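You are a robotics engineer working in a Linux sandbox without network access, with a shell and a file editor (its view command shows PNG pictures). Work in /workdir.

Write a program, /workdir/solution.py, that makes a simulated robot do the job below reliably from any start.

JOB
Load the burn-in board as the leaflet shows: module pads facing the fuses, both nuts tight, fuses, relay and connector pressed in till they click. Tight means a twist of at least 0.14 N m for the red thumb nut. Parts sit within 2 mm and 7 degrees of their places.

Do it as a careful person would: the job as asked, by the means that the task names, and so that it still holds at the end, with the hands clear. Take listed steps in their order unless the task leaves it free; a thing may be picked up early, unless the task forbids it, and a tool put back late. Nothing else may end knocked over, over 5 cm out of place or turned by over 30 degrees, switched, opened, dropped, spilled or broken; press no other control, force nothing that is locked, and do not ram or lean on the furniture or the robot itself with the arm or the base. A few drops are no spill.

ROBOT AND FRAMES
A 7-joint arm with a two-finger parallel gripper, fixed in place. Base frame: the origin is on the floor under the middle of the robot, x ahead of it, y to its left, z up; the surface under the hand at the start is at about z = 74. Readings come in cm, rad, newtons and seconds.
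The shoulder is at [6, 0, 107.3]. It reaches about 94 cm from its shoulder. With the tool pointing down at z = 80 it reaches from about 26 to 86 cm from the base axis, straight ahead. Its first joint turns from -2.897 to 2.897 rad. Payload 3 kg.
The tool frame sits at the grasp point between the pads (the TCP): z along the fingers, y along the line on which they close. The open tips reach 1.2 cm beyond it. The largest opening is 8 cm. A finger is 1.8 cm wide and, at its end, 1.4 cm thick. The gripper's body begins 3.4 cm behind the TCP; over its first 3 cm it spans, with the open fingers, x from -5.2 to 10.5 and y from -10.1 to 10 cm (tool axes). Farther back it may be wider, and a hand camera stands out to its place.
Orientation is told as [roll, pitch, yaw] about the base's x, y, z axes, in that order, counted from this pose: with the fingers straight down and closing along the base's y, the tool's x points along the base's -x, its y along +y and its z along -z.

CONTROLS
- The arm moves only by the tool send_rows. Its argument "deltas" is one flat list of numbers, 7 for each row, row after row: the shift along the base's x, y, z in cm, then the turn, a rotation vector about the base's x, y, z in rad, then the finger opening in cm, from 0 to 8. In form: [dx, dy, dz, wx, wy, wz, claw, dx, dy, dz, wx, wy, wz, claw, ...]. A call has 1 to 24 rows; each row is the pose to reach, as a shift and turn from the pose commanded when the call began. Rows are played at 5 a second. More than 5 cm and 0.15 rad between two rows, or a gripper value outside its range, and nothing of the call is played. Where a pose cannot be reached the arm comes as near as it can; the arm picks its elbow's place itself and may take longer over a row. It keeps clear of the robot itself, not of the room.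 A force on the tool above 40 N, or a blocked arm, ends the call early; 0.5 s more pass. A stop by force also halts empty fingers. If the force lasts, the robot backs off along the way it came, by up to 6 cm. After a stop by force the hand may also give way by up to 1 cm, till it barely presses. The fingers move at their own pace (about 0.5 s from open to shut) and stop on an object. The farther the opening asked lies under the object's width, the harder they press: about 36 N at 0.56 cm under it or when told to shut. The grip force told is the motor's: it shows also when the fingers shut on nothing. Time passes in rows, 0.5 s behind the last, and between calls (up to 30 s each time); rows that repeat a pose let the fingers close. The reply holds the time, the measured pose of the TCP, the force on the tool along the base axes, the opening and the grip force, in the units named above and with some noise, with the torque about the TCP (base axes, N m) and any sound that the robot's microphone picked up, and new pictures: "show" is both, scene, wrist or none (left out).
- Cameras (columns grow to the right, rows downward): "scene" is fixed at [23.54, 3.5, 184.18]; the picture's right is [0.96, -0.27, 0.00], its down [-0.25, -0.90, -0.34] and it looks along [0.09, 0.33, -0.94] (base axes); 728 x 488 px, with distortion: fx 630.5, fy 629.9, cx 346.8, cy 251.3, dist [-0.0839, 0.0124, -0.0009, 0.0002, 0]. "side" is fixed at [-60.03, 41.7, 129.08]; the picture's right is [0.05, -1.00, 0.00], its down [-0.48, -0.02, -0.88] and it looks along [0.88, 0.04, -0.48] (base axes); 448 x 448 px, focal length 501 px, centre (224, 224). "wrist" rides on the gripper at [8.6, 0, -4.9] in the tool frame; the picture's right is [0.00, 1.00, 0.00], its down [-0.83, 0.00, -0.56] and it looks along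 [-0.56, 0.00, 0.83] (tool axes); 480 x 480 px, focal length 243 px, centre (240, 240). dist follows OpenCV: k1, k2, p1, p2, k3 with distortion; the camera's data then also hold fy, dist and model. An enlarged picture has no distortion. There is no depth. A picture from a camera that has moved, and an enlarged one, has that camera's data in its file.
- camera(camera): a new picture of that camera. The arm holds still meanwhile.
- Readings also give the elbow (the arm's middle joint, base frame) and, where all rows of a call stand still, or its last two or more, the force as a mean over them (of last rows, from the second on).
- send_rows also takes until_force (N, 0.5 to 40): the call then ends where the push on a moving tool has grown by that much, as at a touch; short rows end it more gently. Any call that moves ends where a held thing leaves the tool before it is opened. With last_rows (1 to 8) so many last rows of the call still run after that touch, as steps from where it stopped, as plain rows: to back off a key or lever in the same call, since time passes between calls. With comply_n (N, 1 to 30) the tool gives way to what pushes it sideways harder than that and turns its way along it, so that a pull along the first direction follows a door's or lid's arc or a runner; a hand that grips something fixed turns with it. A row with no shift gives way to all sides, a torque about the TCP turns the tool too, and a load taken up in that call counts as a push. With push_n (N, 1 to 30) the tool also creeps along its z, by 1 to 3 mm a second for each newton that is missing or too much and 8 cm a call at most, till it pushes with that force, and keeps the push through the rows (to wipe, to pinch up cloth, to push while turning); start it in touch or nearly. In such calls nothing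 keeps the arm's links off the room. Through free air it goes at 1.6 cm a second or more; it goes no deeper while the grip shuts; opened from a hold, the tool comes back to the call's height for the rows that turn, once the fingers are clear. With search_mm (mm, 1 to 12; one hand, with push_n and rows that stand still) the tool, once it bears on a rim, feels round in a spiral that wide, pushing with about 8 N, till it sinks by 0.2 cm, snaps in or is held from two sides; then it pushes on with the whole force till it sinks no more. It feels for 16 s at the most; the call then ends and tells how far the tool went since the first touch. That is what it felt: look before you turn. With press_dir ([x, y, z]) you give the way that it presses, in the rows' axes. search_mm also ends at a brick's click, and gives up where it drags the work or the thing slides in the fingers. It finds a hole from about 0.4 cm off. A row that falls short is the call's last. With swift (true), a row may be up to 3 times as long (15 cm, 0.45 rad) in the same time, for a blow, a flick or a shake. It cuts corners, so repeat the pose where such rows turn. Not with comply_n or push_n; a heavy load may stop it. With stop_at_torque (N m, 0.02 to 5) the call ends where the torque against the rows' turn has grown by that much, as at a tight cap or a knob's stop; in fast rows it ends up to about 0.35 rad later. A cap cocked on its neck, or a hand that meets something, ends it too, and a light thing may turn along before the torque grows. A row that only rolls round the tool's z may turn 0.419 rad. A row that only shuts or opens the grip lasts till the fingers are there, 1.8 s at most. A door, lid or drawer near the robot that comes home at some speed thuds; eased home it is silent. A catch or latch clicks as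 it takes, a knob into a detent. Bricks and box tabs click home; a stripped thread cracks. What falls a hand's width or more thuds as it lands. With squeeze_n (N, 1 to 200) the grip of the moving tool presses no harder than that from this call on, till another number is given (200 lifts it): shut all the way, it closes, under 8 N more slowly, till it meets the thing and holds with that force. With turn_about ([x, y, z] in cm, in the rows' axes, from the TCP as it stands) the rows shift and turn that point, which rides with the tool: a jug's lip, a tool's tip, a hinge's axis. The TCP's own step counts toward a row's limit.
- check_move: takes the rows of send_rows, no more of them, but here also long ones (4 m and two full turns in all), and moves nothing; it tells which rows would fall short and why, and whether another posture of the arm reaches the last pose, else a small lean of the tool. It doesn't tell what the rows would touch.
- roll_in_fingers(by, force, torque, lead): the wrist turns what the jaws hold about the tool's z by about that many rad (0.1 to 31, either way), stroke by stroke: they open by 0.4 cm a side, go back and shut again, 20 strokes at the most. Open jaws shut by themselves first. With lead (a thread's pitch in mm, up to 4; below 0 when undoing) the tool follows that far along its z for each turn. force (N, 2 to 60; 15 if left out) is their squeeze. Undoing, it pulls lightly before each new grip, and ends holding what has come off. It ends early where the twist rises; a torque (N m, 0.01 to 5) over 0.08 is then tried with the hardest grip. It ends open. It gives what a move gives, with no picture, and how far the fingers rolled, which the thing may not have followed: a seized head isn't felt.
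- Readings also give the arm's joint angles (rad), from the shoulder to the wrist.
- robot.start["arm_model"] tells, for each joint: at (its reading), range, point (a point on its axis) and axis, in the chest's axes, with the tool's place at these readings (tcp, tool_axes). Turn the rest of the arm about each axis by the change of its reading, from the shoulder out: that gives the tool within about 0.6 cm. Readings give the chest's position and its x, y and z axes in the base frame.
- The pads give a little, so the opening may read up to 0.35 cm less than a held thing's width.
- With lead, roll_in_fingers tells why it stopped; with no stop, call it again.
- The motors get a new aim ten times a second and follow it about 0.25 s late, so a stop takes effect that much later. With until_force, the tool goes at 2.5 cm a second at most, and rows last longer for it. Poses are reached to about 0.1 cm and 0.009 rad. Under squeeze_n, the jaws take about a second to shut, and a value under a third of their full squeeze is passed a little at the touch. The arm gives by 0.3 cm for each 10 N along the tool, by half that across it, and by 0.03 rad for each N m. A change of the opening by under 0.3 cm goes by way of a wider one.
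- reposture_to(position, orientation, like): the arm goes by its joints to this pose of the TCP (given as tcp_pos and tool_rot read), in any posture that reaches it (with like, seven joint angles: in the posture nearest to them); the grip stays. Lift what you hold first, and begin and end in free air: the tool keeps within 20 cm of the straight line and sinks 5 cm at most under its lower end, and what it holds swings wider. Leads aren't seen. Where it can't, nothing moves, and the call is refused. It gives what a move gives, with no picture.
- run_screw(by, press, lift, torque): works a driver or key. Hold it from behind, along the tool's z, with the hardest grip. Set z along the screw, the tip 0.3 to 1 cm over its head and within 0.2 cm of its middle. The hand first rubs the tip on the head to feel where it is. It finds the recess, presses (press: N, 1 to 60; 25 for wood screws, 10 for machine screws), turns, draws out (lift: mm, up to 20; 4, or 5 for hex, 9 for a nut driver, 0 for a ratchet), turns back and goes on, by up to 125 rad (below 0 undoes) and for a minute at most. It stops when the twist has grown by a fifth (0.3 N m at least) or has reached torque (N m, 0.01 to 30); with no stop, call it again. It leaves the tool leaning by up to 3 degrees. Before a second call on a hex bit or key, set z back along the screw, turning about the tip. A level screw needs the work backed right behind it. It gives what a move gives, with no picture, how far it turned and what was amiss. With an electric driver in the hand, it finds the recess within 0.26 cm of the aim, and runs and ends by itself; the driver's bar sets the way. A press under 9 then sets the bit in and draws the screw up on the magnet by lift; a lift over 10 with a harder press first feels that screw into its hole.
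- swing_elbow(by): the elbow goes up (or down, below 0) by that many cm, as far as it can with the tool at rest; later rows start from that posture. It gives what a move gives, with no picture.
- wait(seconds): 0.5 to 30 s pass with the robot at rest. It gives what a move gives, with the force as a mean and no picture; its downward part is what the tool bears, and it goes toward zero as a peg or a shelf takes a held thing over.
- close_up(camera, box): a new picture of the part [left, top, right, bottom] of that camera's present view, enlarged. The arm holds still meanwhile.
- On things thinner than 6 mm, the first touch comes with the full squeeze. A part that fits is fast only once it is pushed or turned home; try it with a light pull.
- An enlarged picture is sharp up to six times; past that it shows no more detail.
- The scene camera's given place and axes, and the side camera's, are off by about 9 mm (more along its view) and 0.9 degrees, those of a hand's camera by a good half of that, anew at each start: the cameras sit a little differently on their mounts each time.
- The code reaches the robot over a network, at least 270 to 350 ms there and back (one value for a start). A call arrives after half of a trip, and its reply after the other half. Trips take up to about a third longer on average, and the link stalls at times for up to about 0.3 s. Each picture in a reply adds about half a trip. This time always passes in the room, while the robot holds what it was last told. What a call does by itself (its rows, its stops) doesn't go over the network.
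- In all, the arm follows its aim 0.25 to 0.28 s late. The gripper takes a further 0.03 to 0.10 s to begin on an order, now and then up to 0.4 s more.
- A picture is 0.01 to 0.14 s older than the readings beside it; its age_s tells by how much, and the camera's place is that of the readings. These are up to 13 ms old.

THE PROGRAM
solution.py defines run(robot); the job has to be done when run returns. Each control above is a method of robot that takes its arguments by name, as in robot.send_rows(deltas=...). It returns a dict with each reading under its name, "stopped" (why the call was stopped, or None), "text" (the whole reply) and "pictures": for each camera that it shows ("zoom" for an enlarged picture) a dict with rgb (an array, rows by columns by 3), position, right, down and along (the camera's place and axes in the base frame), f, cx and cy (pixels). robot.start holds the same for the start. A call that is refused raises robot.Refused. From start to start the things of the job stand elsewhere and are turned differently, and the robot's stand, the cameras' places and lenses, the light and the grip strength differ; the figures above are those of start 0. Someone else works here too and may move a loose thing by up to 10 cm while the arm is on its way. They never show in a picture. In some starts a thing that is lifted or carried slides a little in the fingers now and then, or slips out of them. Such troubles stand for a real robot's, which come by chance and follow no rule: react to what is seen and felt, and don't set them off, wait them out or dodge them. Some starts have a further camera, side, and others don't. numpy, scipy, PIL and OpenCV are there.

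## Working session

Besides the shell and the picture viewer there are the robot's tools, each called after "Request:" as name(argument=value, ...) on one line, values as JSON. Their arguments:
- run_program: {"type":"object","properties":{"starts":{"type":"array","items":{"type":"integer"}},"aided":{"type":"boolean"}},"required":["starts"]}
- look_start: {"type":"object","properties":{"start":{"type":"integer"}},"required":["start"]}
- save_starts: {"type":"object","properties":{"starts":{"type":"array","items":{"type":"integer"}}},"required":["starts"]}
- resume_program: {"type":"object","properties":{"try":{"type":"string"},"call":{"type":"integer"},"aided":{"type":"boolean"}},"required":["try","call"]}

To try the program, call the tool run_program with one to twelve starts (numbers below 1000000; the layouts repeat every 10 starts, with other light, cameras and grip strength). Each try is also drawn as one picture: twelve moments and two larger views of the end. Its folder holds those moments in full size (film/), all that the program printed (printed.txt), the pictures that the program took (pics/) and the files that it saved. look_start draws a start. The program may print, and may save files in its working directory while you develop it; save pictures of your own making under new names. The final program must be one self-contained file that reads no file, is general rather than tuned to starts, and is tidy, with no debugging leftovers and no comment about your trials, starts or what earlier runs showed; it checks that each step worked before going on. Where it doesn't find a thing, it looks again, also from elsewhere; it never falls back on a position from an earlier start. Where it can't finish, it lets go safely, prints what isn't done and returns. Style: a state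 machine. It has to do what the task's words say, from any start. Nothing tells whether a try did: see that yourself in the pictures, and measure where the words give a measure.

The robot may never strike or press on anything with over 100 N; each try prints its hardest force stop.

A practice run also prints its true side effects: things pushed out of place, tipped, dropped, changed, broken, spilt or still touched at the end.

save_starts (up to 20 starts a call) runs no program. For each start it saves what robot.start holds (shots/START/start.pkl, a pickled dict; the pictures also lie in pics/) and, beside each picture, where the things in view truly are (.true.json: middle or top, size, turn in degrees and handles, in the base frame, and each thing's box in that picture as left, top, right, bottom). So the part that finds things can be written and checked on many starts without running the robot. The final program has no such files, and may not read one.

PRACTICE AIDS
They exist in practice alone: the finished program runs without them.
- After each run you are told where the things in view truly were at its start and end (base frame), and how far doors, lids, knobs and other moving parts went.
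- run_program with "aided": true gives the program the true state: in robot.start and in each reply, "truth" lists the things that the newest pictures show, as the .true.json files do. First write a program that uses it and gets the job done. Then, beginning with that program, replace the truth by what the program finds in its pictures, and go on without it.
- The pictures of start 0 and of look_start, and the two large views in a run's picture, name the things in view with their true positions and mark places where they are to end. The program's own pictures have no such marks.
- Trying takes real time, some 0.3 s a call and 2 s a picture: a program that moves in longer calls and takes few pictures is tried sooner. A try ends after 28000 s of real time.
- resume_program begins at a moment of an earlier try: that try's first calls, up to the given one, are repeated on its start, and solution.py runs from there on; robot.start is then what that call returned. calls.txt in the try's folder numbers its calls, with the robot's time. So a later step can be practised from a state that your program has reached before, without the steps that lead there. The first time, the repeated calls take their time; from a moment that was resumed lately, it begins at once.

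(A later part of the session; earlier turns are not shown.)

```bash
cd /workdir && cat src/35_world.py; cat dev/x_e1.py dev/x_jam2.py dev/x_jam.py dev/hook.py dev/build.py dev/l.sh
```

```text
# --------------------------------------------------------------------------------------- world

TABLE_COLOUR = np.array([128, 143, 150])


def white_balance(view, board):
    """The gains that give the table before and behind the board its usual colour."""
    spots = np.array([(x, y, -BOARD_HEIGHT) for x in range(-12, 13) for y in (-16, -14, -12, 11, 13)])
    return TABLE_COLOUR / np.maximum(np.median(view.sample(view.project(board @ spots)[None])[0], axis=0), 30)


class Terrain:
    """How high the things stand over each spot of the table."""

    CELL = 0.1
    CORNER, SIZE = np.array([-75, -35]), np.array([1500, 800])

    def __init__(self, table, things, heights=None):
        self.table = table
        self.heights = np.zeros(self.SIZE, np.float32) if heights is None else heights.copy()
        self.widened = {}
        for shape, pose in things:
            self._add(shape, table.inv @ pose)

    def _cells(self, points):
        return np.clip(np.round((points[..., :2] - self.CORNER) / self.CELL).astype(int), 0, self.SIZE - 1)

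    def _add(self, shape, pose):
        for index, corners in enumerate(shape.corners):
            cells = self._cells(pose @ corners)
            (x0, y0), (x1, y1) = cells.min(0), cells.max(0) + 1
            spots = np.moveaxis(np.mgrid[x0:x1, y0:y1], 0, -1) * self.CELL + self.CORNER
            origins = pose.inv @ np.concatenate([spots, np.full((*spots.shape[:2], 1), 100)], -1)
            patch = self.heights[x0:x1, y0:y1]
            np.maximum(patch, 100 - shape.entry(index, origins, -pose.rot[2]), out=patch)

    def heights_within(self, margin):
        if margin not in self.widened:
            size = 2 * round(margin / self.CELL) + 1
            around = cv2.getStructuringElement(cv2.MORPH_ELLIPSE if margin < 1 else cv2.MORPH_RECT, (size, size))
            self.widened[margin] = cv2.dilate(self.heights, around)
        return self.widened[margin]

    def intrusion(self, points, margin):
        """How far the points would have to rise to lie over all that is within margin of them."""
        local = self.table.inv @ points
        return float((self.heights_within(margin)[tuple(self._cells(local).T)] - local[:, 2]).max())

    def floor(self, point):
        """The point on the surface that a small part would rest on there."""
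        x, y = self._cells(self.table.inv @ point)
        patch = self.heights[max(x - 8, 0):x + 9, max(y - 8, 0):y + 9]
        return np.r_[point[:2], self.table.pos[2] + np.median(patch)]


class Part:
    """One of the parts: where it is, whether it is set in, and how often it has given trouble."""

    def __init__(self, kind, pose):
        self.kind, self.pose = kind, pose
        self.installed, self.troubles = False, 0

    @property
    def middle(self):
        return self.pose @ self.kind.shape.middle


class World:
    """All that is known to be on the table."""

    def __init__(self, board):
        self.board = self.laid_board = board
        self.table = board.raised(-BOARD_HEIGHT)
        self.fixtures = {shape: board @ usual for shape, _, usual in FIXTURES}
        self.clutter, self.parts, self.refuted = [], [], []
        self.ground = self.lay_ground()

    def lay_ground(self):
        self.laid_board = self.board
        installed = [(part.kind.shape, part.pose) for part in self.parts if part.installed]
        return Terrain(self.table, [(BOARD, self.board), *self.fixtures.items(), *installed])

    def install(self, part):
        part.installed = True
        self.ground = self.lay_ground()

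    def things(self, but=None):
        parts = [(part.kind.shape, part.pose) for part in self.parts if part is not but]
        return [(BOARD, self.board), *self.fixtures.items(), *parts]

    def terrain(self, but=None):
        parts = [(part.kind.shape, part.pose) for part in self.loose() if part is not but]
        return Terrain(self.table, parts + self.clutter, self.ground.heights)

    def loose(self, kind=None):
        return [part for part in self.parts if not part.installed and kind in (None, part.kind)]

    def on_board(self, part):
        return BOARD.distance((self.board.inv @ part.middle * (1, 1, 0))[None])[0] < 0.3

    def missing(self, kind):
        return kind.count - sum(part.kind is kind for part in self.parts)

    def move_board(self, board):
        """Take a new pose for the board, and for all that is set into it."""
        for part in self.parts:
            if part.installed:
                part.pose = board @ self.board.inv @ part.pose
        self.board = board
        if np.abs(self.laid_board.step_to(board) * (1, 1, 1, 10, 10, 10)).max() > 0.08:
            self.ground = self.lay_ground()

    def track_board(self, view, start=None):
        """Follow the board, which slides a little as it is worked on; tells whether it was seen."""
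        start = start or self.board
        covers = [part for part in self.parts if part.installed and part.kind is PLATE]
        others = [(part.kind.shape, start @ self.board.inv @ part.pose if part.installed else part.pose)
                  for part in self.parts if part not in covers]
        shape = COVERED_BOARD if covers else BOARD
        board, share = fit([view], shape, start, SLIDING, (0.5, 0.3, 0.15, 0.1, 0.07), others, (1, 1, 0.01))
        self.share = share
        if share > 0.5:
            self.move_board(board)
        return share > 0.5

    def find_board(self, view):
        """Place the board anew from a picture of all of it; tells whether it was seen."""
        guesses = [self.board.nudged(np.r_[0, 0, 0, 0, 0, yaw]) for yaw in np.arange(-30, 31, 3) * DEG]
        return self.track_board(view) or self.track_board(view, search(view, BOARD, guesses, 12)[0][1])

    def drop_absent(self, view):
        """Forget the modules that a view of the open board does not show in their sockets."""
        if not any(part.installed and part.kind is PLATE for part in self.parts):
            for part in [part for part in self.parts if part.installed and part.kind is MODULE]:
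                if fit([view], MODULE.shape, part.pose, SLIDING, (0.15, 0.1), self.things(but=part), 0.03)[1] < 0.22:
                    self.parts.remove(part)

    def find_fixtures(self, views):
        """Place the trays and the leaflet; tells whether all were seen."""
        shares = []
        for shape, mark, usual in FIXTURES:
            guesses = [(self.board @ usual).nudged(np.r_[0, 0, 0, 0, 0, yaw]) for yaw in np.arange(-24, 25, 2) * DEG]
            starts = [self.fixtures[shape], *(search(view, mark, guesses, 14)[0][1] for view in views if view.wide)]
            fits = [fit(views, shape, start, SLIDING, (2, 1, 0.5, 0.25, 0.12)) for start in starts]
            self.fixtures[shape], share = max(fits, key=lambda result: result[1])
            shares.append(share)
        self.ground = self.lay_ground()
        return min(shares) > 0.3

    def unexplained(self, view, colours):
        """For each colour the patches of it in a view that none of the known things accounts for."""
        middle = view.at_height(view.size / 2, self.table.pos[2] + 1)
        scale = view.scale(middle)
        plan = Plan(view, middle, min(0.7 * view.size[0] / scale, 60), min(scale, 10), self.things())
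        return {colour: blobs(plan, colour) for colour in colours}

    def best_poses(self, kind, rests, view, point, slack, count, known):
        """The few best (score, pose) of a part resting near a point, each in another rest or yaw."""
        floor = self.ground.floor(point)
        step = min(15 * DEG, 0.7 / kind.shape.radius)
        guesses = [kind.resting(turn(EZ * yaw) @ rest, floor) for rest in rests for yaw in kind.yaws(rest, step)]
        best = []
        for score, pose in search(view, kind.shape, guesses, slack, known):
            if all(kind.difference(pose, other)[1] > 0.5 for _, other in best):
                best.append((score, pose))
                if len(best) == count:
                    break
        return best

    def put_down(self, kind, pose):
        """The pose moved up or down onto the surface under it."""
        return kind.resting(pose.rot, self.ground.floor(pose @ kind.shape.middle))

    def sightings(self, view, kinds, rests, freedom):
        """(merit, part) for each way to explain a patch of colour in a view as a missing part."""
        kinds = [kind for kind in kinds if self.missing(kind) and view.wide == (kind is PLATE)]
        patches = self.unexplained(view, {cue for kind in kinds for cue in kind.cues}) if kinds else {}
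        known = self.things()
        for kind in kinds:
            radius, tried = kind.shape.radius, []
            for patch in (patch for cue in kind.cues for patch in patches[cue]):
                if not (radius ** 2 / 20 < patch.area < 8 * radius ** 2 and view.shows(view.project(patch.middle), 15)
                        and (self.table.inv @ patch.middle)[1] > TABLE_FRONT
                        and all(np.linalg.norm(patch.middle - other) > 0.6 * radius for other in tried)):
                    continue
                tried.append(patch.middle)
                poses = self.best_poses(kind, kind.rests[:rests], view, patch.middle, 0.8 + 0.5 * radius, 3, known)
                for score, pose in poses:
                    if score > max(0.5 * kind.contrast, 0.8 * poses[0][0]):
                        pose, share = fit([view], kind.shape, self.put_down(kind, pose), freedom,
                                          (0.5, 0.25, 0.12), known)
                        part = Part(kind, pose)
                        doubt = sum(old.kind is kind and self.overlap(part, old) for old in self.refuted)
                        yield min(score / kind.contrast, 1) * share * 0.75 ** doubt, part

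    def find_parts(self, views):
        """Add the missing parts that the views show: first those that plainly rest as usual."""
        for kinds, rests, freedom, least in (([PLATE], 1, FREE, 0.3), (KINDS, 1, SLIDING, 0.62), (KINDS, None, SLIDING, 0.5),
                                             ([MODULE], 1, SLIDING, 0.35), (KINDS, None, ROCKING, 0.35)):
            found = [sighting for view in views for sighting in self.sightings(view, kinds, rests, freedom)]
            for merit, part in sorted(found, key=lambda sighting: -sighting[0]):
                if merit > least and self.missing(part.kind) and not any(self.overlap(part, old) for old in self.parts):
                    if part.kind is PLATE:
                        part.pose = fit(views, PLATE.shape, part.pose, FREE, (1, 0.5, 0.25, 0.12), self.things())[0]
                    self.parts.append(part)

    def locate(self, part, views):
        """Place a part exactly from close views in two directions; tells whether it is there."""
        kind, others = part.kind, self.things(but=part)
        rests = kind.rests[:1 if kind is PLATE else None]
        starts = [self.put_down(kind, pose) for _, pose in self.best_poses(kind, rests, views[0], part.middle, 2.5, 4, others)]
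        pose, share = fit_from_many(views, kind.shape, (part.pose, *starts), others)
        part.share = share
        rests_there = -1.0 < self.terrain(but=part).intrusion(pose @ kind.points, 0.3) < 1.5
        if share < (0.45 if rests_there else 0.7):
            return False
        pose = kind.squared(pose, self.board.rot[:, 0])
        ups = [(same.rot.T @ rest[2]) for rest in kind.rests for same in kind.symmetries]
        up = pose.rot @ max(ups, key=lambda up: up @ pose.rot[2])
        resting = self.put_down(kind, pose.swung(align(up, EZ), pose @ kind.shape.middle))
        shift, angle = kind.difference(pose, resting)
        part.snap = f"{shift:.2f} {angle:.3f}"
        if shift < 0.12 and angle * kind.shape.radius < 0.12:
            pose = fit(views, kind.shape, resting, SLIDING, (0.12, 0.07), others)[0]
        part.pose = kind.squared(pose, self.board.rot[:, 0])
        return True

    def locate_in_hand(self, part, view, guesses, spread):
        """Place a held part exactly, from the best of some guesses; tells whether it was seen.

        `spread` is how far off a guess may be along the tool's axes and about them.
        """
        shape, others, axes = part.kind.shape, self.things(but=part), view.tool.rot.T
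        fits = []
        for guess in guesses:
            shifts = np.c_[axes, np.zeros((3, 3))]
            turns = np.c_[np.cross(axes, guess.pos - guess @ shape.middle), axes]
            pose, share = fit([view], shape, guess, np.r_[shifts, turns], (0.25, 0.15, 0.1, 0.06), others, spread)
            off = np.r_[axes @ (pose @ shape.middle - guess @ shape.middle), axes @ guess.step_to(pose)[3:]]
            strain = np.sum((off / spread) ** 2)
            fits.append((share - 0.02 * strain, share, pose))
        merit, share, pose = max(fits, key=lambda result: result[0])
        part.share, part.snap = share, f"{len(fits)} {merit:.2f} {(axes @ (pose @ shape.middle - part.middle)).round(2)} {(axes @ part.pose.step_to(pose)[3:]).round(3)}"
        if merit > 0.3:
            part.pose = pose
        return merit > 0.3

    def fit_on_axis(self, part, view, start):
        """The (pose, share) of a part that may sit higher or lower in its slot, and a little to one side."""
        freedom = np.array([FREE[2], np.r_[view.tool.rot[:, 1], 0, 0, 0]])
        return fit([view], part.kind.shape, start, freedom, (0.5, 0.3, 0.15, 0.07), self.things(but=part))

    @staticmethod
    def overlap(a, b):
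        if np.linalg.norm(a.middle - b.middle) > a.kind.shape.radius + b.kind.shape.radius:
            return False
        a, b = sorted((a, b), key=lambda part: part.kind.shape.radius)
        return np.mean(b.kind.shape.distance(b.pose.inv @ a.pose @ a.kind.points) < 0.15) > 0.2

    def find_clutter(self, views):
        """Keep the fingers off whatever else is brightly coloured, such as leads."""
        self.clutter = []
        for view in (view for view in views if not view.wide):
            for patches in self.unexplained(view, PAINTS).values():
                for patch in (patch for patch in patches if patch.area > 1.5):
                    shape = Shape(box("", 0, 0, *(patch.size + 0.6), -1, 0.3))
                    self.clutter.append((shape, flat_pose(*patch.middle, patch.yaw)))


def EXPERIMENT(self,arm):
    for yaw in (1.05,0,-1.5):
        arm.roll(yaw,2.3); arm.line(Pose(self.taken_at.pos,arm.aim.rot)); arm.grip(0)
        down=arm.pose
        for side in (1,-1):
            for a in (.12,.24,.36,.18,0):
                g=down.swung(turn(down.rot[:,0]*side*a),down@(0,side*.75,1.7))
                arm.line(Pose(np.r_[g.pos[:2],arm.pose.pos[2]],g.rot),0.12,push_n=6,press_dir=[0,0,-1])
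                if a in(.36,0): tell(self,f'rock {side} {a}')
        arm.bear_down(1)
        if free(self): return
def choose(self):
    if _S.get('jam'): return None
    _S['jam']=1; self.slot=STEPS[6]; self.move=None
    self.part=min(self.world.loose(HOOD),key=lambda p:np.linalg.norm(p.middle-(26.5,61.2,75.5))); return self.inspect
def plan(self,part,staging):
    self.replan(but=part); self.onward=self.lay_down; return self.planner.staging(part.kind,part.pose,self.arm.aim.rot[:,0])
def tell(self,what):
    arm=self.arm; r=arm.robot._r.close_up(camera='wrist',box=[140.,140.,340.,340.]) if 0 else None
    arm.look(arm.pose@(0,0,1.5),5); T=arm.robot._r.wait(seconds=0.5)
    h=[t for t in T.get('truth',[]) if 'hood' in t['name']]; h=min(h,key=lambda t:np.linalg.norm(np.array(t['centre'])-arm.pose.pos)) if h else None
    log('   TRUTH',what,h and {k:h[k] for k in h if k in('centre','tilt','turn','yaw')},'tool yaw',round(lean_and_yaw(arm.pose.rot)[1]/DEG,1))
def free(self):
    arm=self.arm; z=arm.pose; arm.shift(0.7,0.3); arm.call('wait',seconds=0.5); f=np.linalg.norm(arm.force); tell(self,f'lifted {f:.1f}')
    if f>1.2: arm.line(z,0.3,until_force=6)
    return f<1.2
def work_loose(self):
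    arm=self.arm; arm.line(self.taken_at,0.5,until_force=8); tell(self,'down')
    EXPERIMENT(self,arm)
Job.choose,Job.plan,Job.work_loose=choose,plan,work_loose
def STOP(job,name): return name=='recover'
_choose,_plan=Job.choose,Job.plan
def choose(self):
    if not _S.get('jam'):
        _S['jam']=1; self.slot=STEPS[6]; self.move=None
        self.part=min(self.world.loose(HOOD),key=lambda p:np.linalg.norm(p.middle-(26.5,61.2,75.5))); return self.inspect
    _S['jam']=2; return _choose(self)
def plan(self,part,staging):
    if _S['jam']==1:
        self.replan(but=part); self.onward=self.lay_down; return self.planner.staging(part.kind,part.pose,self.arm.aim.rot[:,0])
    return _plan(self,part,staging)
_over=Job.overloaded
def overloaded(self):
    r=_over(self)
    if _S['jam']==1: self.arm.look(self.arm.pose@(0,0,1.5),4)
    return r
Job.choose,Job.plan,Job.overloaded=choose,plan,overloaded
def STOP(job,name): return (_S.get('jam')==1 and name=='recover') or GIVEUP(job,name,each=2,early=4,total=9)
import pickle,time,io,base64,traceback,builtins,zlib
_G={id(o):(n,) for n,o in list(globals().items()) if isinstance(o,(Shape,Kind))}
for _i,_k in enumerate(KINDS):
    _G[id(_k)]=('K',_i); _G[id(_k.shape)]=('KS',_i)
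    for _j,_h in enumerate(_k.holds): _G[id(_h)]=('H',_i,_j)
for _i,_s in enumerate(STEPS): _G[id(_s)]=('S',_i)
def _back(t):
    return KINDS[t[1]] if t[0]=='K' else KINDS[t[1]].shape if t[0]=='KS' else KINDS[t[1]].holds[t[2]] if t[0]=='H' else STEPS[t[1]] if t[0]=='S' else globals()[t[0]]
class _P(pickle.Pickler):
    def persistent_id(s,o):
        if isinstance(o,type) and globals().get(o.__name__) is o: return (o.__name__,)
        if isinstance(o,(Terrain,Planner)) or o is _S.get('robot',0): return ('_NONE',)
        return _G.get(id(o))
    def reducer_override(s,o):
        if isinstance(o,tuple) and hasattr(o,'_fields'): return type(o),tuple(o)
        if type(o).__name__ in('Pose','Part','World','Arm','Job','Kinematics','Shape','Move','Hold') and not isinstance(o,type):
            d=dict(o.__dict__)
            if isinstance(o,Arm): d['reading']={k:v for k,v in d['reading'].items() if k not in('pictures','arm_model')}
            return object.__new__,(type(o),),d
        return NotImplemented
class _U(pickle.Unpickler):
    def persistent_load(s,t): return _back(t)
_NONE=None; _S={'n':0,'pics':0,'bad':0}; _LOG=[]; _ST=[]
def _dumps(o):
    b=io.BytesIO(); _P(b,4).dump(o); return b.getvalue()
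def _loads(b): return _U(io.BytesIO(b)).load()
def log(*a): _LOG.append(' '.join(str(x) for x in a))
def print(*a): log('   >',*a); builtins.print(*[str(x)[-300:] for x in a])
class _Robot:
    def __init__(s,r): s._r=r; s.start=r.start; s.Refused=r.Refused
    def __getattr__(s,name):
        def f(**k):
            job=_S.get('job'); opts={a:(np.round(b,2).tolist() if not isinstance(b,str) else b) for a,b in k.items() if a not in('deltas','box','camera')}
            try: r=getattr(s._r,name)(**k)
            except s._r.Refused as e:
                log('   REFUSED',name,opts,e); raise
            _S['n']+=1
            if name in('camera','close_up'):
                _S['pics']+=1; _ST.append(('pic',_S['n'],_S['pics'],_S.get('state'),_dumps(job))); log(f"   {_S['n']} pic {_S['pics']}")
            elif 'tcp_pos' in r and job:
                B=job.world.board if job.world else Pose(); d=np.reshape(k.get('deltas',[0]*7),(-1,7))
                extra={a:b for a,b in r.items() if a not in('stopped','clock','tcp_pos','tool_rot','ft_force','ft_torque','width','finger_force','joint angles','elbow','chest position','chest axes','text','pictures','mean force','truth') and not a.startswith(('joints allow','stopped in','stops so far'))}
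                log(f"   {_S['n']} t{r['clock']:.0f}",name if name!='send_rows' else f"r{len(d)} {(d[-1,:3]@B.rot).round(2).tolist()}"+(f' yaw {d[-1,5]:.1f}' if abs(d[-1,5])>.2 else ''),opts or '','->',('err '+str(((r['tcp_pos']+job.arm.bias-job.seated.pos)@B.rot).round(2).tolist()) if _S['state'] in('insert','press') and job.held is not None else (B.inv@(r['tcp_pos']+job.arm.bias)).round(2).tolist()),'F',(np.array(r.get('mean force',r['ft_force']))@B.rot).round(1).tolist(),'w',r['width'],*(('Tz',r['ft_torque'][2],'q7',r['joint angles'][6]) if _S['state'] in('run_down','tighten','reach_nut') else ('T',r['ft_torque']) if _S['state']=='work_loose' else ()),(r['stopped'] or '').replace('the force on the tool changed by as much as was asked','TOUCH')[:150].split('; the commanded')[0],extra or '')
            return r
        return f
def _wrap(name):
    f=getattr(Job,name)
    def g(self):
        _S['state']=name; _ST.append(('state',_S['n'],_S['pics'],name,_dumps(self))); t=time.process_time()
        log(f"== {name} @{_S['n']} {self.slot.name if self.slot else ''} w{time.time()-_S['t0']:.0f}")
        if STOP(self,name): return None
        try: return f(self)
        except Exception as e:
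            if not isinstance(e,Setback): log(traceback.format_exc())
            log('   SETBACK',e); _S['bad']+=1; k=self.slot.name if self.slot else ''; _S[k]=_S.get(k,0)+1; raise
        finally:
            B=self.world.board if self.world else Pose(); p=self.part
            if name in('inspect','verify','carry','lay_down','swing_upright') and p: log('   part',(B.inv@p.middle).round(2).tolist(),'tilt',round(tilt(p.pose.rot)/DEG,1),'share',round(getattr(p,'share',0),2),getattr(p,'snap',''),*(('board',round(getattr(self.world,'share',0),2),((B.pos-self.world.table.pos)@B.rot)[:2].round(2)) if name!='inspect' else ()))
            if name=='inspect' and self.move:
                m=self.move; log('   move',self.onward.__name__,'cost',round(m.cost,2),'lean',[round(angle_between((q@m.grasp).rot[:,2],-EZ)/DEG) for q in (p.pose,m.target)],'area',round(m.hold.cover(m.grasp)*m.hold.area,2),'tool',(B.inv@p.pose@m.grasp).pos.round(2).tolist(),(B.inv@m.target@m.grasp).pos.round(2).tolist())
            if name=='survey': log('   missing',[k.name for k in KINDS if self.world.missing(k)],'mount',Pose().step_to(self.arm.mount).round(4),'board',B.pos.round(2),round(heading(B.rot[:,0])/DEG,2),'bias',self.arm.bias.round(3))
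            if time.process_time()-t>4: log('   cpu',round(time.process_time()-t,1))
    g.__name__=name; setattr(Job,name,g)
def GIVEUP(job,name,each=2,early=4,total=9):
    k=job.slot.name if job.slot else ''
    if name=='choose' and (getattr(job.slot,'clicks',0) or k in('hood 6','module 6')) and _S.get(k,0)>=each: job.done.setdefault(k,None); k=='module 6' and job.done.setdefault('hood 6',None)
    return _S.get(k,0)>=early or _S['bad']>=total
def STOP(job,name): return False
RESUME=None
def PREP(job): pass
_STATES='find_board calibrate survey look_nearby choose inspect pick work_loose lay_down swing_upright carry follow_board insert start_nut reach_nut run_down tighten leave_nut press press_on_top verify recover put_back review look_at_slot finish nudge clear_way'.split()
def run(robot):
    for n in _STATES:
        if hasattr(Job,n): _wrap(n)
    rob=_S['robot']=_Robot(robot); t0=_S['t0']=time.time()
    if RESUME:
        _S['n'],name,b=RESUME; job=_loads(zlib.decompress(base64.b64decode(b))); job.arm.robot=rob
        if job.world and 'table' not in job.world.__dict__: job.world.table=job.world.board.raised(-BOARD_HEIGHT)
        if job.world: job.world.ground=job.world.lay_ground(); job.replan(job.part if job.held is not None else None)
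        state=getattr(job,name)
    else: job=Job(rob); state=job.find_board
    _S['job']=job
    try:
        state=PREP(job) or state; job.run(state)
    except Exception: log(traceback.format_exc()); print(traceback.format_exc()[-1200:])
    print('real',round(time.time()-t0),'sim',job.arm.reading['clock'],'calls',_S['n'],'pics',_S['pics'],'done',len(job.done))
    open('log.txt','w').write('\n'.join(_LOG)+'\n'); pickle.dump(_ST,open('states.pkl','wb'))
"""build.py [dev] [stop=EXPR] [resume=RUN:CALL] [extra.py ...]"""
import sys,glob,pickle,zlib,base64
s=''.join(open(f).read().strip('\n')+'\n\n\n' for f in sorted(glob.glob('/workdir/src/*.py'))).rstrip()+'\n'
if sys.argv[1:]: s+='\n\n'+open('/workdir/dev/hook.py').read()
for f in sys.argv[1:]:
    if f.startswith('stop='): s+=f'\ndef STOP(job,name): return {f[5:]}\n'
    elif f.startswith('resume='):
        r,c=f[7:].split(':')[:2]; d=glob.glob(f'/workdir/runs/{r}*')[0]; L=[e for e in pickle.load(open(d+'/states.pkl','rb')) if e[0]=='state' and e[1]==int(c)]
        e=([e for e in L if e[3]==f[7:].split(':')[-1]] or L)[0]; print(d,e[3])
        s+=f'\nRESUME=({e[1]},{e[3]!r},{base64.b64encode(zlib.compress(e[4]))!r})\n'
    elif f!='dev': s+='\n\n'+open(f).read()
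compile(s,'solution.py','exec'); open('/workdir/solution.py','w').write(s)
#!/bin/bash
# l.sh RUN FROM TO [width]
sed -n "/$2/,/$3/p" /workdir/runs/$1*/log.txt | grep -E "^(==|   [0-9]|   part|   move|   SET|   REF|   > [a-z]+ [-0-9])" | grep -v -E " pic [0-9]+$|^== choose" | sed 's/{.until_force.: \([0-9.]*\)}/u\1/; s/, /,/g; s/\[0.0,0.0,0.0\]//; s/\[0.0,0.0,/[z/; s/stopped in row [0-9]*: //; s/ -> / /; s/  */ /g; s/{.stop_at_torque.: 0.12}/SAT/; s/^ [0-9]* t/ t/' | cut -c1-${4:-130}
```

```bash
cd /workdir && cat src/30_vision.py; echo; for r in 025 026; do echo "#### $r"; sed -n '/== work_loose/,$p' runs/${r}*/log.txt | grep -v " pic " | cut -c1-190 | head -70; done
```

```text
# -------------------------------------------------------------------------------------- vision

# Hue, its half width (both in degrees) and the least saturation of each paint.
PAINTS = {"red": (2, 15, 0.4), "orange": (27, 12, 0.4), "yellow": (50, 13, 0.42), "green": (132, 32, 0.26),
          "blue": (219, 18, 0.38), "purple": (278, 28, 0.26)}
ALIKE = {"black": ("dark", "dark green"), "dark": ("black", "dark green"), "dark green": ("green", "black", "dark"),
         "white": ("metal",), "metal": ("white",)}


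class Colours:
    """Tells how well pixels match a named colour, from 0 to 1."""

    def __init__(self, rgb):
        red, green, blue = np.moveaxis(np.asarray(rgb, np.float32), -1, 0)
        self.value = np.maximum(np.maximum(red, green), blue)
        self.warmth = red - (green + blue) / 2
        self.chroma, self.hue = cv2.cartToPolar(self.warmth, (green - blue) * np.float32(0.866), angleInDegrees=True)
        self.saturation = self.chroma / (self.value + 10)

    def like(self, colour):
        if colour in PAINTS:
            hue, width, least = PAINTS[colour]
            off = np.abs(np.abs(self.hue - (hue + 180) % 360) - 180)
            return ramp(off, width + 3, width - 3) * ramp(self.saturation, least - 0.07, least + 0.07)
        if colour == "black":
            return ramp(self.value, 112, 48) * ramp(self.chroma, 30, 18)
        if colour == "dark":
            return ramp(self.value, 125, 70) * ramp(self.chroma, 30, 18)
        if colour == "dark green":
            return np.maximum(self.like("green"), ramp(self.value, 85, 55) * ramp(self.chroma, 30, 18))
        if colour in ("white", "metal"):
            return ramp(self.value, 70, 200) * ramp(self.saturation, 0.3, 0.2) * ramp(self.warmth, -14, -2)
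        if colour == "cream":
            return ramp(self.value, 70, 130) * ramp(self.warmth, -5, 12)
        return np.zeros(self.value.shape, np.float32)


class View:
    """A picture and the camera that took it; `mount` corrects the place that was told."""

    def __init__(self, picture, mount=None, gain=1.0):
        axes = np.array([picture["right"], picture["down"], picture["along"]]).T
        self.told = Pose(picture["position"], Rotation.from_matrix(axes).as_matrix())
        self.pose = self.told @ (mount or Pose())
        self.focal = np.array([picture["f"], picture.get("fy", picture["f"])])
        self.centre = np.array([picture["cx"], picture["cy"]]) - 0.5
        self.bend = np.array(picture.get("dist", (0, 0)))[:2]
        self.rgb = (picture["rgb"] * gain).astype(np.float32)
        self.size = np.array(self.rgb.shape[1::-1])
        self.wide = self.focal[0] < 0.6 * self.size[0]
        self.tool, self.blockers = None, []

    def project(self, points, pose=None):
        local = (pose or self.pose).inv @ points
        flat = local[..., :2] / np.maximum(local[..., 2:], 1e-3)
        if self.bend.any():
            square = np.minimum((flat ** 2).sum(-1, keepdims=True), 1.0)
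            flat = flat * (1 + self.bend[0] * square + self.bend[1] * square ** 2)
        return flat * self.focal + self.centre

    def rays(self, pixels):
        flat = (np.atleast_2d(pixels) - self.centre) / self.focal
        return unit(np.c_[flat, np.ones(len(flat))] @ self.pose.rot.T)

    def at_height(self, pixel, z):
        ray = self.rays(pixel)[0]
        return self.pose.pos + ray * (z - self.pose.pos[2]) / min(ray[2], -1e-3)

    def scale(self, point):
        """Pixels per cm at a point."""
        return self.focal[0] / max((self.pose.inv @ point)[2], 1.0)

    def shows(self, pixels, margin=0):
        return ((pixels >= margin) & (pixels <= self.size - 1 - margin)).all(-1)

    def sample(self, pixels):
        return cv2.remap(self.rgb, pixels.astype(np.float32), None, cv2.INTER_LINEAR,
                         borderMode=cv2.BORDER_REPLICATE)

    def cast(self, things, pixels):
        """The distance and colour of what each pixel should show of the (shape, pose) things."""
        rays = self.rays(pixels)
        nearest, colours = np.full(len(rays), np.inf), np.full(len(rays), "", object)
        for shape, pose in things:
            distance, colour = shape.cast(pose.inv @ self.pose.pos, rays @ pose.rot)
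            first = distance < nearest
            nearest[first], colours[first] = distance[first], colour[first]
        return nearest, colours


Outline = namedtuple("Outline", "edges fractions points normals offsets weights expected")


def find_outline(view, shape, pose, reach, others=()):
    """Pair points on the shape's visible outline with the colour edges within reach (cm) of them."""
    scale = view.scale(pose @ shape.middle)
    spacing = max(4 / scale, shape.radius / 40)
    edges, fractions = shape.contour(pose.inv @ view.pose.pos, spacing)
    points = shape.on_edges(edges, fractions)
    pixels = view.project(pose @ points)
    seen = view.shows(pixels, 6)
    edges, fractions, points, pixels = edges[seen], fractions[seen], points[seen], pixels[seen]
    tangents = unit(view.project(pose @ shape.on_edges(edges, fractions + 0.01)) - pixels)
    normals = np.c_[-tangents[:, 1], tangents[:, 0]]

    distance = np.linalg.norm(pose @ points - view.pose.pos, axis=1)
    blockers = [*others, *view.blockers]
    things = [(shape, pose), *blockers]
    near_a, side_a = view.cast(things, pixels - 1.5 * normals)
    near_b, side_b = view.cast(things, pixels + 1.5 * normals)
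    seen = (side_a != side_b) & (np.maximum(near_a, near_b) > distance - 0.15)
    for side in (-4, 0, 4):
        seen &= view.cast(blockers, pixels + side * normals)[0] > distance - 0.05
    edges, fractions, points, pixels, normals, side_a, side_b = (
        values[seen] for values in (edges, fractions, points, pixels, normals, side_a, side_b))
    if not seen.any():
        return Outline(edges, fractions, points, normals, np.zeros(0), np.zeros(0), 0)

    span, depth = int(np.ceil(max(reach * scale, 2))), 3
    steps = np.arange(-span - depth, span + depth + 1)
    profile = view.sample(pixels[:, None] + steps[:, None] * normals[:, None])
    colours = Colours(profile)
    match = np.zeros(profile.shape[:2], np.float32)
    for colour in {*side_a, *side_b}:
        sign = (side_a == colour).astype(np.float32) - (side_b == colour)
        match += sign[:, None] * colours.like(colour)
    drop = cv2.filter2D(match, -1, np.float32([[1] * depth + [0] + [-1] * depth]) / depth)
    slope = np.linalg.norm(np.gradient(profile, axis=1), axis=2)
    shiny = (side_a == "metal") | (side_b == "metal")
    drop[shiny] = np.maximum(drop[shiny], np.minimum(slope[shiny] / 40, 0.5))
    merit = np.minimum(drop, 1) * np.minimum(slope / 25, 1) ** 0.5 * (1 - 0.3 * (steps / (span + depth)) ** 2)
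    best = merit[:, depth:-depth].argmax(1) + depth
    rows = np.arange(len(best))
    window = best[:, None] + np.arange(-2, 3)
    mass = slope[rows[:, None], window] ** 2 + 1e-6
    shift = (mass * steps[window]).sum(1) / mass.sum(1)
    offsets = (pixels * normals).sum(1) + shift
    weights = ramp(merit[rows, best], 0.08, 0.4)
    return Outline(edges, fractions, points, normals, offsets, weights, len(points))


def misfit(view, outline, pose, camera=None):
    """The signed distances, in cm at the thing, between a posed outline and its edges."""
    pixels = view.project(pose @ outline.points, camera)
    return ((pixels * outline.normals).sum(1) - outline.offsets) / view.scale(pose.pos)


def solve(residuals, weights, softness, home, springs):
    """A few robust Gauss-Newton steps on unknowns that start at zero and are drawn to `home` by springs."""
    x = np.zeros(len(home))
    for _ in range(3):
        now = residuals(x)
        slopes = np.array([residuals(x + step) - now for step in np.eye(len(x)) * 1e-4]).T / 1e-4
        weighted = slopes.T * (weights / (1 + (now / softness) ** 2))
        x = x - np.linalg.solve(weighted @ slopes + np.diag(springs + 1e-2), weighted @ now + springs * (x - home))
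    return x


FREE = np.eye(6)
LEVEL = FREE[[0, 1, 2, 5]]
SLIDING = FREE[[0, 1, 5]]
ROCKING = FREE[[0, 1, 3, 4, 5]]
OUTLINE_ERROR = 0.008  # how well a whole outline is placed, in the mean


def fit(views, shape, pose, freedom=FREE, reaches=(0.3, 0.2, 0.12, 0.07, 0.05), others=(), spread=np.inf):
    """Refine a pose along the given freedoms; also gives the share of the outline that agrees.

    `spread` tells how far off the pose is likely to be along each; it settles what the views leave open.
    """
    share, home = 0.0, np.zeros(len(freedom))
    springs = (OUTLINE_ERROR / (home + spread)) ** 2
    for reach in reaches:
        outlines = [find_outline(view, shape, pose, reach, others) for view in views]
        weights = np.concatenate([outline.weights for outline in outlines])
        if weights.sum() < 8:
            return pose, 0.0

        spin = np.r_[0, 0, 0, pose.rot[:, 2]] * shape.round
        moves = freedom - np.outer(freedom @ spin, spin)

        def residuals(x, start=pose, moves=moves, outlines=outlines):
            moved = start.nudged(x @ moves)
            return np.concatenate([misfit(view, line, moved) for view, line in zip(views, outlines)])

        x = solve(residuals, weights, reach / 3, home, springs * weights.sum())
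        slack = max(0.035, 1.2 / min(view.scale(pose.pos) for view in views))
        share = float(np.mean((np.abs(residuals(x)) < slack) & (weights > 0.2)))
        pose, home = pose.nudged(x @ moves), home - x
    return pose, share


def fit_from_many(views, shape, starts, others):
    """The best free (pose, share) from some starts; while that is poor, the better fits are jolted and tried again."""
    def refined(start):
        return fit(views, shape, start, FREE, (0.6, 0.4, 0.25, 0.15, 0.1), others)

    def share(result):
        return result[1]

    fits = sorted(map(refined, starts), key=share, reverse=True)
    for number, jolt in enumerate(np.random.default_rng(0).normal(size=(24, 6))):
        if fits[0][1] > 0.65:
            break
        rank = number % min(3, len(fits))
        pose = fits[rank][0]
        pose = pose.swung(turn(jolt[3:] * 0.4 / shape.radius), pose @ shape.middle).shifted(jolt[:3] * 0.25)
        fits[rank] = max(fits[rank], refined(pose), key=share)
        fits.sort(key=share, reverse=True)
    return fits[0]


class Plan:
    """A picture redrawn as seen from above on a level plane, `half` cm to each side of a point.

    The colours that the `known` things account for are left out of its maps; without `labels`,
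    those of the trays' labels are kept, since a part may stand on one.
    """

    def __init__(self, view, middle, half, density, known=(), labels=True):
        self.eye, self.middle, self.density = view.pose.pos, np.asarray(middle, float), density
        self.radius = int(half * density)
        steps = np.arange(-self.radius, self.radius + 1) / density
        self.points = self.middle + np.stack([*np.meshgrid(steps, steps), np.zeros((len(steps),) * 2)], -1)
        pixels = view.project(self.points)
        self.seen = view.shows(pixels)
        self.colours = Colours(view.sample(pixels))
        self.taken = [(None if shape is LEAFLET else piece.colour, hull) for shape, pose in known
                      if np.linalg.norm((pose @ shape.middle - self.middle)[:2]) < 1.5 * half + shape.radius + 4
                      for piece, hull in zip(shape.pieces, self.hulls(shape, pose, self.radius))
                      if labels or piece is not LABEL]
        self.taken += [(None, hull) for thing in view.blockers for hull in self.hulls(*thing, self.radius)]

    def map(self, colour):
        taken = np.zeros(self.seen.shape, np.uint8)
        for own, hull in self.taken:
            if own in (None, colour, *ALIKE.get(colour, ())):
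                cv2.fillConvexPoly(taken, hull, 1, shift=3)
        taken = cv2.dilate(taken, np.ones((2 * round(0.12 * self.density) + 1,) * 2, np.uint8))
        return self.colours.like(colour) * (self.seen & (taken == 0))

    def hulls(self, shape, pose, radius):
        """The outlines of a thing's pieces, in eighths of a cell, where the middle is at `radius`."""
        rays = pose @ shape.points - self.eye
        flat = self.eye + rays * (self.middle[2] - self.eye[2]) / np.minimum(rays[:, 2:], -1e-2)
        cells = np.round(((flat - self.middle)[:, :2] * self.density + radius) * 8).astype(np.int32)
        return [cv2.convexHull(corners) for corners in np.split(cells, shape.splits)]

    def paint(self, shape, pose, radius):
        """The colour numbers (from 1) that a thing shows within `radius` cells of the middle."""
        labels = np.zeros((2 * radius + 1,) * 2, np.uint8)
        from_below = (pose.inv @ self.eye)[2] < shape.middle[2]
        hulls = list(zip(shape.pieces, self.hulls(shape, pose, radius)))
        for piece, hull in sorted(hulls, key=lambda item: item[0].low, reverse=bool(from_below)):
            cv2.fillConvexPoly(labels, hull, shape.colours.index(piece.colour) + 1 if piece.colour else 0, shift=3)
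        return labels


def search(view, shape, guesses, slack, known=()):
    """Slide each guessed pose by up to `slack` cm till its colours match; (score, pose), best first."""
    middle = guesses[0] @ shape.middle
    density = float(np.clip(24 / shape.radius, 3, 14))
    slant = np.linalg.norm(middle - view.pose.pos) / (view.pose.pos[2] - middle[2])
    radius = int((shape.radius * np.clip(slant, 1, 2) * 1.1 + 0.4) * density)
    plan = Plan(view, middle, radius / density + slack, density, known, labels=False)
    size, shifts = cv2.getOptimalDFTSize(2 * plan.radius + 1), 2 * (plan.radius - radius) + 1

    def spectrum(image):
        return cv2.dft(cv2.copyMakeBorder(image.astype(np.float32), 0, size - len(image), 0, size - len(image), 0))

    maps = [spectrum(plan.map(colour)) for colour in shape.colours]
    margin = np.ones((2 * max(2, round(0.22 * density)) + 1,) * 2, np.uint8)
    found = []
    for guess in guesses:
        labels = plan.paint(shape, guess, radius)
        total, weights = np.zeros((size, size), np.float32), 1e-6
        for number, seen in enumerate(maps, 1):
            inside = (labels == number).astype(np.uint8)
            count = cv2.countNonZero(inside)
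            if count >= 8:
                around = cv2.dilate(inside, margin) - inside
                template = (inside / count - around / max(cv2.countNonZero(around), 1)) * count ** 0.5
                total += cv2.mulSpectrums(seen, spectrum(template), 0, conjB=True)
                weights += count ** 0.5
        scores = cv2.idft(total, flags=cv2.DFT_REAL_OUTPUT | cv2.DFT_SCALE)[:shifts, :shifts] / weights
        _, score, _, cell = cv2.minMaxLoc(scores)
        found.append((score, guess.shifted(np.r_[(np.array(cell) + radius - plan.radius) / density, 0])))
    return sorted(found, key=lambda item: -item[0])


Patch = namedtuple("Patch", "middle area size yaw")


def blobs(plan, colour):
    """The patches of a colour, largest first."""
    mask = (cv2.GaussianBlur(plan.map(colour), None, 0.15 * plan.density) > 0.4).astype(np.uint8)
    thin = 2 * round(0.2 * plan.density) + 1
    mask = cv2.morphologyEx(mask, cv2.MORPH_OPEN, cv2.getStructuringElement(cv2.MORPH_ELLIPSE, (thin, thin)))
    patches = []
    for contour in cv2.findContours(mask, cv2.RETR_EXTERNAL, cv2.CHAIN_APPROX_SIMPLE)[0]:
        middle, size, angle = cv2.minAreaRect(contour)
        patches.append(Patch(plan.middle + np.r_[(np.array(middle) - plan.radius) / plan.density, 0],
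                             cv2.contourArea(contour) / plan.density ** 2, np.array(size) / plan.density, angle * DEG))
    return sorted(patches, key=lambda patch: -patch.area)


def spot_board(view):
    """The best (score, pose) for the board in a wide picture."""
    below = np.r_[np.clip(view.at_height(view.centre, TABLE_GUESS)[:2], -60, 60), TABLE_GUESS + BOARD_HEIGHT]
    best = (0.0, None)
    for patch in [patch for patch in blobs(Plan(view, below, 90, 3), "green") if 60 < patch.area < 700][:2]:
        guesses = [flat_pose(*patch.middle, yaw) for yaw in np.arange(0, 360, 5) * DEG]
        best = max(best, search(view, BOARD, guesses, 6)[0], key=lambda item: item[0])
    return best


def calibrate(views, board):
    """The hand camera's mounting error and the board's pose, from several views of the board."""
    outlines, used = [], []
    for view in views:
        guesses = [board.nudged(np.r_[0, 0, 0, 0, 0, yaw]) for yaw in np.arange(-4, 5, 2) * DEG]
        pose, _ = fit([view], BOARD, search(view, BOARD, guesses, 2.5)[0][1], LEVEL, (0.6, 0.4, 0.25))
        pose, share = fit([view], BOARD, pose, FREE, (0.25, 0.15, 0.1))
        if share > 0.5:
            outlines.append(find_outline(view, BOARD, pose, 0.1))
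            used.append(view)
    if len(used) < len(views) - 1:
        return None

    def residuals(x):
        pose = board.nudged(x[6:] @ LEVEL)
        misfits = [misfit(view, line, pose, view.told @ Pose().nudged(x[:6])) * line.weights
                   for view, line in zip(used, outlines)]
        return np.concatenate([*misfits, [0.5 * (pose.pos[2] - BOARD_HEIGHT - TABLE_GUESS)]])

    result = least_squares(residuals, np.zeros(10), loss="soft_l1", f_scale=0.03)
    if np.median(np.abs(result.fun)) > 0.04:
        return None
    return Pose().nudged(result.x[:6]), board.nudged(result.x[6:] @ LEVEL)



#### 025
== work_loose @45 hood 1 w92
   46 t78 r4 [0.04, 0.03, -1.9] {'until_force': 8} -> [-26.41, 9.15, 1.01] F [0.4, 0.7, -2.7] w 1.44 T [0.05, 0.05, 0.0]  
   47 t80 r1 [0.0, 0.0, 0.0]  -> [-26.41, 9.14, 1.04] F [0.1, 0.5, -0.7] w 2.22 T [-0.01, -0.01, -0.02]  
   48 t81 r8 [0.0, 0.0, -0.8] {'until_force': 2} -> [-26.39, 9.12, 0.67] F [0.6, 0.2, 0.0] w 2.23 T [0.0, -0.04, -0.04] stopped in row 5: TOUCH 
   49 t83 r1 [0.0, 0.0, 0.0]  -> [-26.48, 9.11, 0.68] F [0.8, 0.7, 0.6] w 1.47 T [0.05, 0.16, -0.03]  
   50 t86 r14 [-0.48, -0.23, 0.59] {'push_n': 8, 'press_dir': [0, 0, -1]} -> [-26.98, 9.09, 0.93] F [1.3, 3.8, 6.6] w 1.69 T [0.08, 0.08, 0.07]  
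   51 t88 r3 [0.0, 0.0, 0.8]  -> [-26.9, 8.88, 1.4] F [-1.7, -3.7, 5.8] w 1.56 T [-0.3, 0.49, -0.23]  
   52 t89 r3 [0.49, 0.03, 0.95]  -> [-26.47, 8.97, 1.8] F [3.7, 1.0, 1.9] w 0.0 T [0.09, 0.32, 0.0] stopped in row 3: the held thing left the tool 
   SETBACK the part has slipped out of the fingers
   > hood 1: the part has slipped out of the fingers
== recover @52 hood 1 w108
   > real 108 sim 89.2 calls 52 pics 24 done 0
#### 026
== work_loose @45 hood 1 w98
   46 t81 r4 [-0.08, 0.05, -1.94] {'until_force': 8} -> [-26.61, 9.23, 0.97] F [0.5, 1.1, -2.3] w 1.44 T [0.03, 0.07, 0.03]  
   TRUTH down {'centre': [26.5, 61.4, 75.5], 'yaw': -153.0, 'tilt': 1} tool yaw 75.1
   48 t84 r5 [0.0, 0.0, 0.0] {'push_n': 5, 'press_dir': [0, 0, -1]} -> [-26.62, 9.23, 0.98] F [0.9, -1.9, 4.7] w 1.44 T [-0.06, 0.08, -0.01]  
   49 t86 r1 [0.0, 0.0, 0.0] {'push_n': 5, 'press_dir': [0, 0, -1]} -> [-26.69, 9.29, 0.99] F [0.0, 0.1, 4.2] w 1.44 T [-0.06, 0.12, -0.06]  
   50 t87 r1 [0.0, 0.0, 0.0] {'push_n': 5, 'press_dir': [0, 0, -1]} -> [-26.76, 9.35, 0.99] F [1.3, -0.0, 4.3] w 1.44 T [-0.02, 0.13, -0.06]  
   51 t88 r1 [0.0, 0.0, 0.0] {'push_n': 5, 'press_dir': [0, 0, -1]} -> [-26.8, 9.27, 0.98] F [-2.5, 0.6, 4.3] w 1.37 T [0.05, 0.14, -0.06]  
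   52 t89 r1 [0.0, 0.0, 0.0] {'push_n': 5, 'press_dir': [0, 0, -1]} -> [-26.76, 9.22, 0.96] F [-1.6, -1.0, 5.5] w 1.38 T [0.02, 0.13, -0.12]  
   53 t90 r1 [0.0, 0.0, 0.0] {'push_n': 5, 'press_dir': [0, 0, -1]} -> [-26.78, 9.21, 0.94] F [-1.1, -2.0, 4.0] w 1.47 T [-0.02, 0.16, -0.1]  
   TRUTH twist 5 1 {'centre': [26.5, 61.4, 75.5], 'yaw': -153.0, 'tilt': 2} tool yaw 112.2
   55 t92 r1 [0.0, 0.0, 0.0] {'push_n': 5, 'press_dir': [0, 0, -1]} -> [-26.78, 9.24, 0.95] F [-0.0, -1.6, 4.8] w 1.39 T [-0.04, 0.14, -0.01]  
   56 t94 r1 [0.0, 0.0, 0.0] {'push_n': 5, 'press_dir': [0, 0, -1]} -> [-26.8, 9.26, 0.95] F [-2.3, 0.4, 4.1] w 1.37 T [-0.01, 0.14, 0.16]  
   57 t94 r1 [0.0, 0.0, 0.0] {'push_n': 5, 'press_dir': [0, 0, -1]} -> [-26.75, 9.26, 0.95] F [-0.6, 1.4, 6.8] w 1.44 T [-0.03, 0.14, 0.08]  
   58 t96 r1 [0.0, 0.0, 0.0] {'push_n': 5, 'press_dir': [0, 0, -1]} -> [-26.68, 9.31, 0.95] F [0.1, -0.6, 5.2] w 1.46 T [-0.06, 0.22, 0.09]  
   59 t96 r1 [0.0, 0.0, 0.0] {'push_n': 5, 'press_dir': [0, 0, -1]} -> [-26.67, 9.37, 0.95] F [-2.3, 4.0, 3.7] w 1.45 T [0.0, 0.2, 0.0]  
   TRUTH twist 5 -1 {'centre': [26.6, 61.4, 75.5], 'yaw': -152.0, 'tilt': 5} tool yaw 75.3
   61 t100 r5 [0.0, 0.0, 0.0] {'push_n': 1, 'press_dir': [0, 0, -1]} -> [-26.64, 9.24, 0.95] F [-0.7, 2.3, 2.0] w 1.46 T [0.01, 0.16, -0.1]  
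   62 t102 r3 [0.0, 0.0, 0.7]  -> [-26.6, 9.17, 1.44] F [0.6, -0.1, -3.0] w 1.45 T [0.03, 0.1, -0.03]  
   63 t103 wait {'seconds': 0.5} -> [-26.59, 9.19, 1.49] F [0.1, -0.4, -2.8] w 1.44 T [0.02, 0.17, 0.01]  
   TRUTH lifted 2.9 {'centre': [26.7, 61.4, 75.7], 'yaw': -150.0, 'tilt': 7} tool yaw 75.0
   65 t106 r2 [-0.04, 0.04, -0.54] {'until_force': 6} -> [-26.66, 9.17, 1.4] F [0.3, -1.8, -0.3] w 1.45 T [-0.07, -0.09, -0.09] stopped in row 2: TOUCH 
   66 t108 r5 [0.0, 0.0, 0.0] {'push_n': 20, 'press_dir': [0, 0, -1]} -> [-26.66, 9.56, 0.96] F [0.8, -3.1, 12.8] w 1.37 T [0.01, 0.02, -0.03] stopped in row 5: the force on the tool passed 
   67 t109 r1 [0.0, 0.0, 0.0] {'push_n': 20, 'press_dir': [0, 0, -1]} -> [-26.76, 9.54, 0.9] F [-1.2, -3.6, 11.3] w 1.37 T [-0.16, -0.01, -0.06]  
   68 t110 r1 [0.0, 0.0, 0.0] {'push_n': 20, 'press_dir': [0, 0, -1]} -> [-26.92, 9.61, 0.69] F [-3.9, -2.0, 12.1] w 1.4 T [-0.13, -0.02, -0.03]  
   69 t111 r1 [0.0, 0.0, 0.0] {'push_n': 20, 'press_dir': [0, 0, -1]} -> [-26.78, 9.65, 0.64] F [-0.7, -6.3, 17.9] w 1.39 T [-0.18, -0.14, -0.12]  
   70 t112 r1 [0.0, 0.0, 0.0] {'push_n': 20, 'press_dir': [0, 0, -1]} -> [-26.62, 9.58, 0.63] F [3.9, -10.4, 22.4] w 1.39 T [-0.12, -0.21, -0.21]  
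   71 t113 r1 [0.0, 0.0, 0.0] {'push_n': 20, 'press_dir': [0, 0, -1]} -> [-26.49, 9.58, 0.63] F [7.0, -9.4, 20.0] w 1.39 T [-0.14, -0.22, -0.27]  
   TRUTH twist 20 1 {'centre': [27.3, 60.8, 75.7], 'yaw': -106.0, 'tilt': 2} tool yaw 111.3
   73 t116 r1 [0.0, 0.0, 0.0] {'push_n': 20, 'press_dir': [0, 0, -1]} -> [-26.67, 9.74, 0.63] F [2.4, -6.5, 18.0] w 1.39 T [0.02, -0.25, 0.03]  
   74 t117 r1 [0.0, 0.0, 0.0] {'push_n': 20, 'press_dir': [0, 0, -1]} -> [-26.83, 9.85, 0.65] F [0.7, -0.3, 18.7] w 1.39 T [0.12, -0.26, 0.12]  
   75 t118 r1 [0.0, 0.0, 0.0] {'push_n': 20, 'press_dir': [0, 0, -1]} -> [-26.94, 10.04, 0.63] F [-4.4, 5.5, 17.1] w 1.39 T [0.03, -0.16, 0.17]  
   76 t119 r1 [0.0, 0.0, 0.0] {'push_n': 20, 'press_dir': [0, 0, -1]} -> [-27.05, 10.19, 0.63] F [-6.6, 10.3, 16.9] w 1.39 T [0.11, -0.29, 0.24]  
   77 t120 r1 [0.0, 0.0, 0.0] {'push_n': 20, 'press_dir': [0, 0, -1]} -> [-27.08, 10.32, 0.64] F [-8.1, 10.3, 19.0] w 1.39 T [0.13, -0.29, 0.21]  
   TRUTH twist 20 -1 {'centre': [26.8, 61.7, 75.7], 'yaw': -142.0, 'tilt': 2} tool yaw 75.5
   79 t124 r5 [0.0, 0.0, 0.0] {'push_n': 1, 'press_dir': [0, 0, -1]} -> [-26.7, 9.61, 0.66] F [-2.2, 3.5, 5.9] w 1.39 T [0.12, -0.06, 0.05]  
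   80 t125 r3 [0.0, 0.0, 0.7]  -> [-26.66, 9.53, 1.31] F [-0.2, -0.5, -0.1] w 1.39 T [-0.02, 0.03, 0.01]  
   81 t126 wait {'seconds': 0.5} -> [-26.66, 9.54, 1.3] F [0.2, -0.2, -0.0] w 1.39 T [0.03, 0.02, 0.03]  
   TRUTH lifted 0.3 {'centre': [26.6, 60.8, 76.4], 'yaw': -142.0, 'tilt': 1} tool yaw 75.0
   > real 186 sim 126.3 calls 82 pics 30 done 0
```

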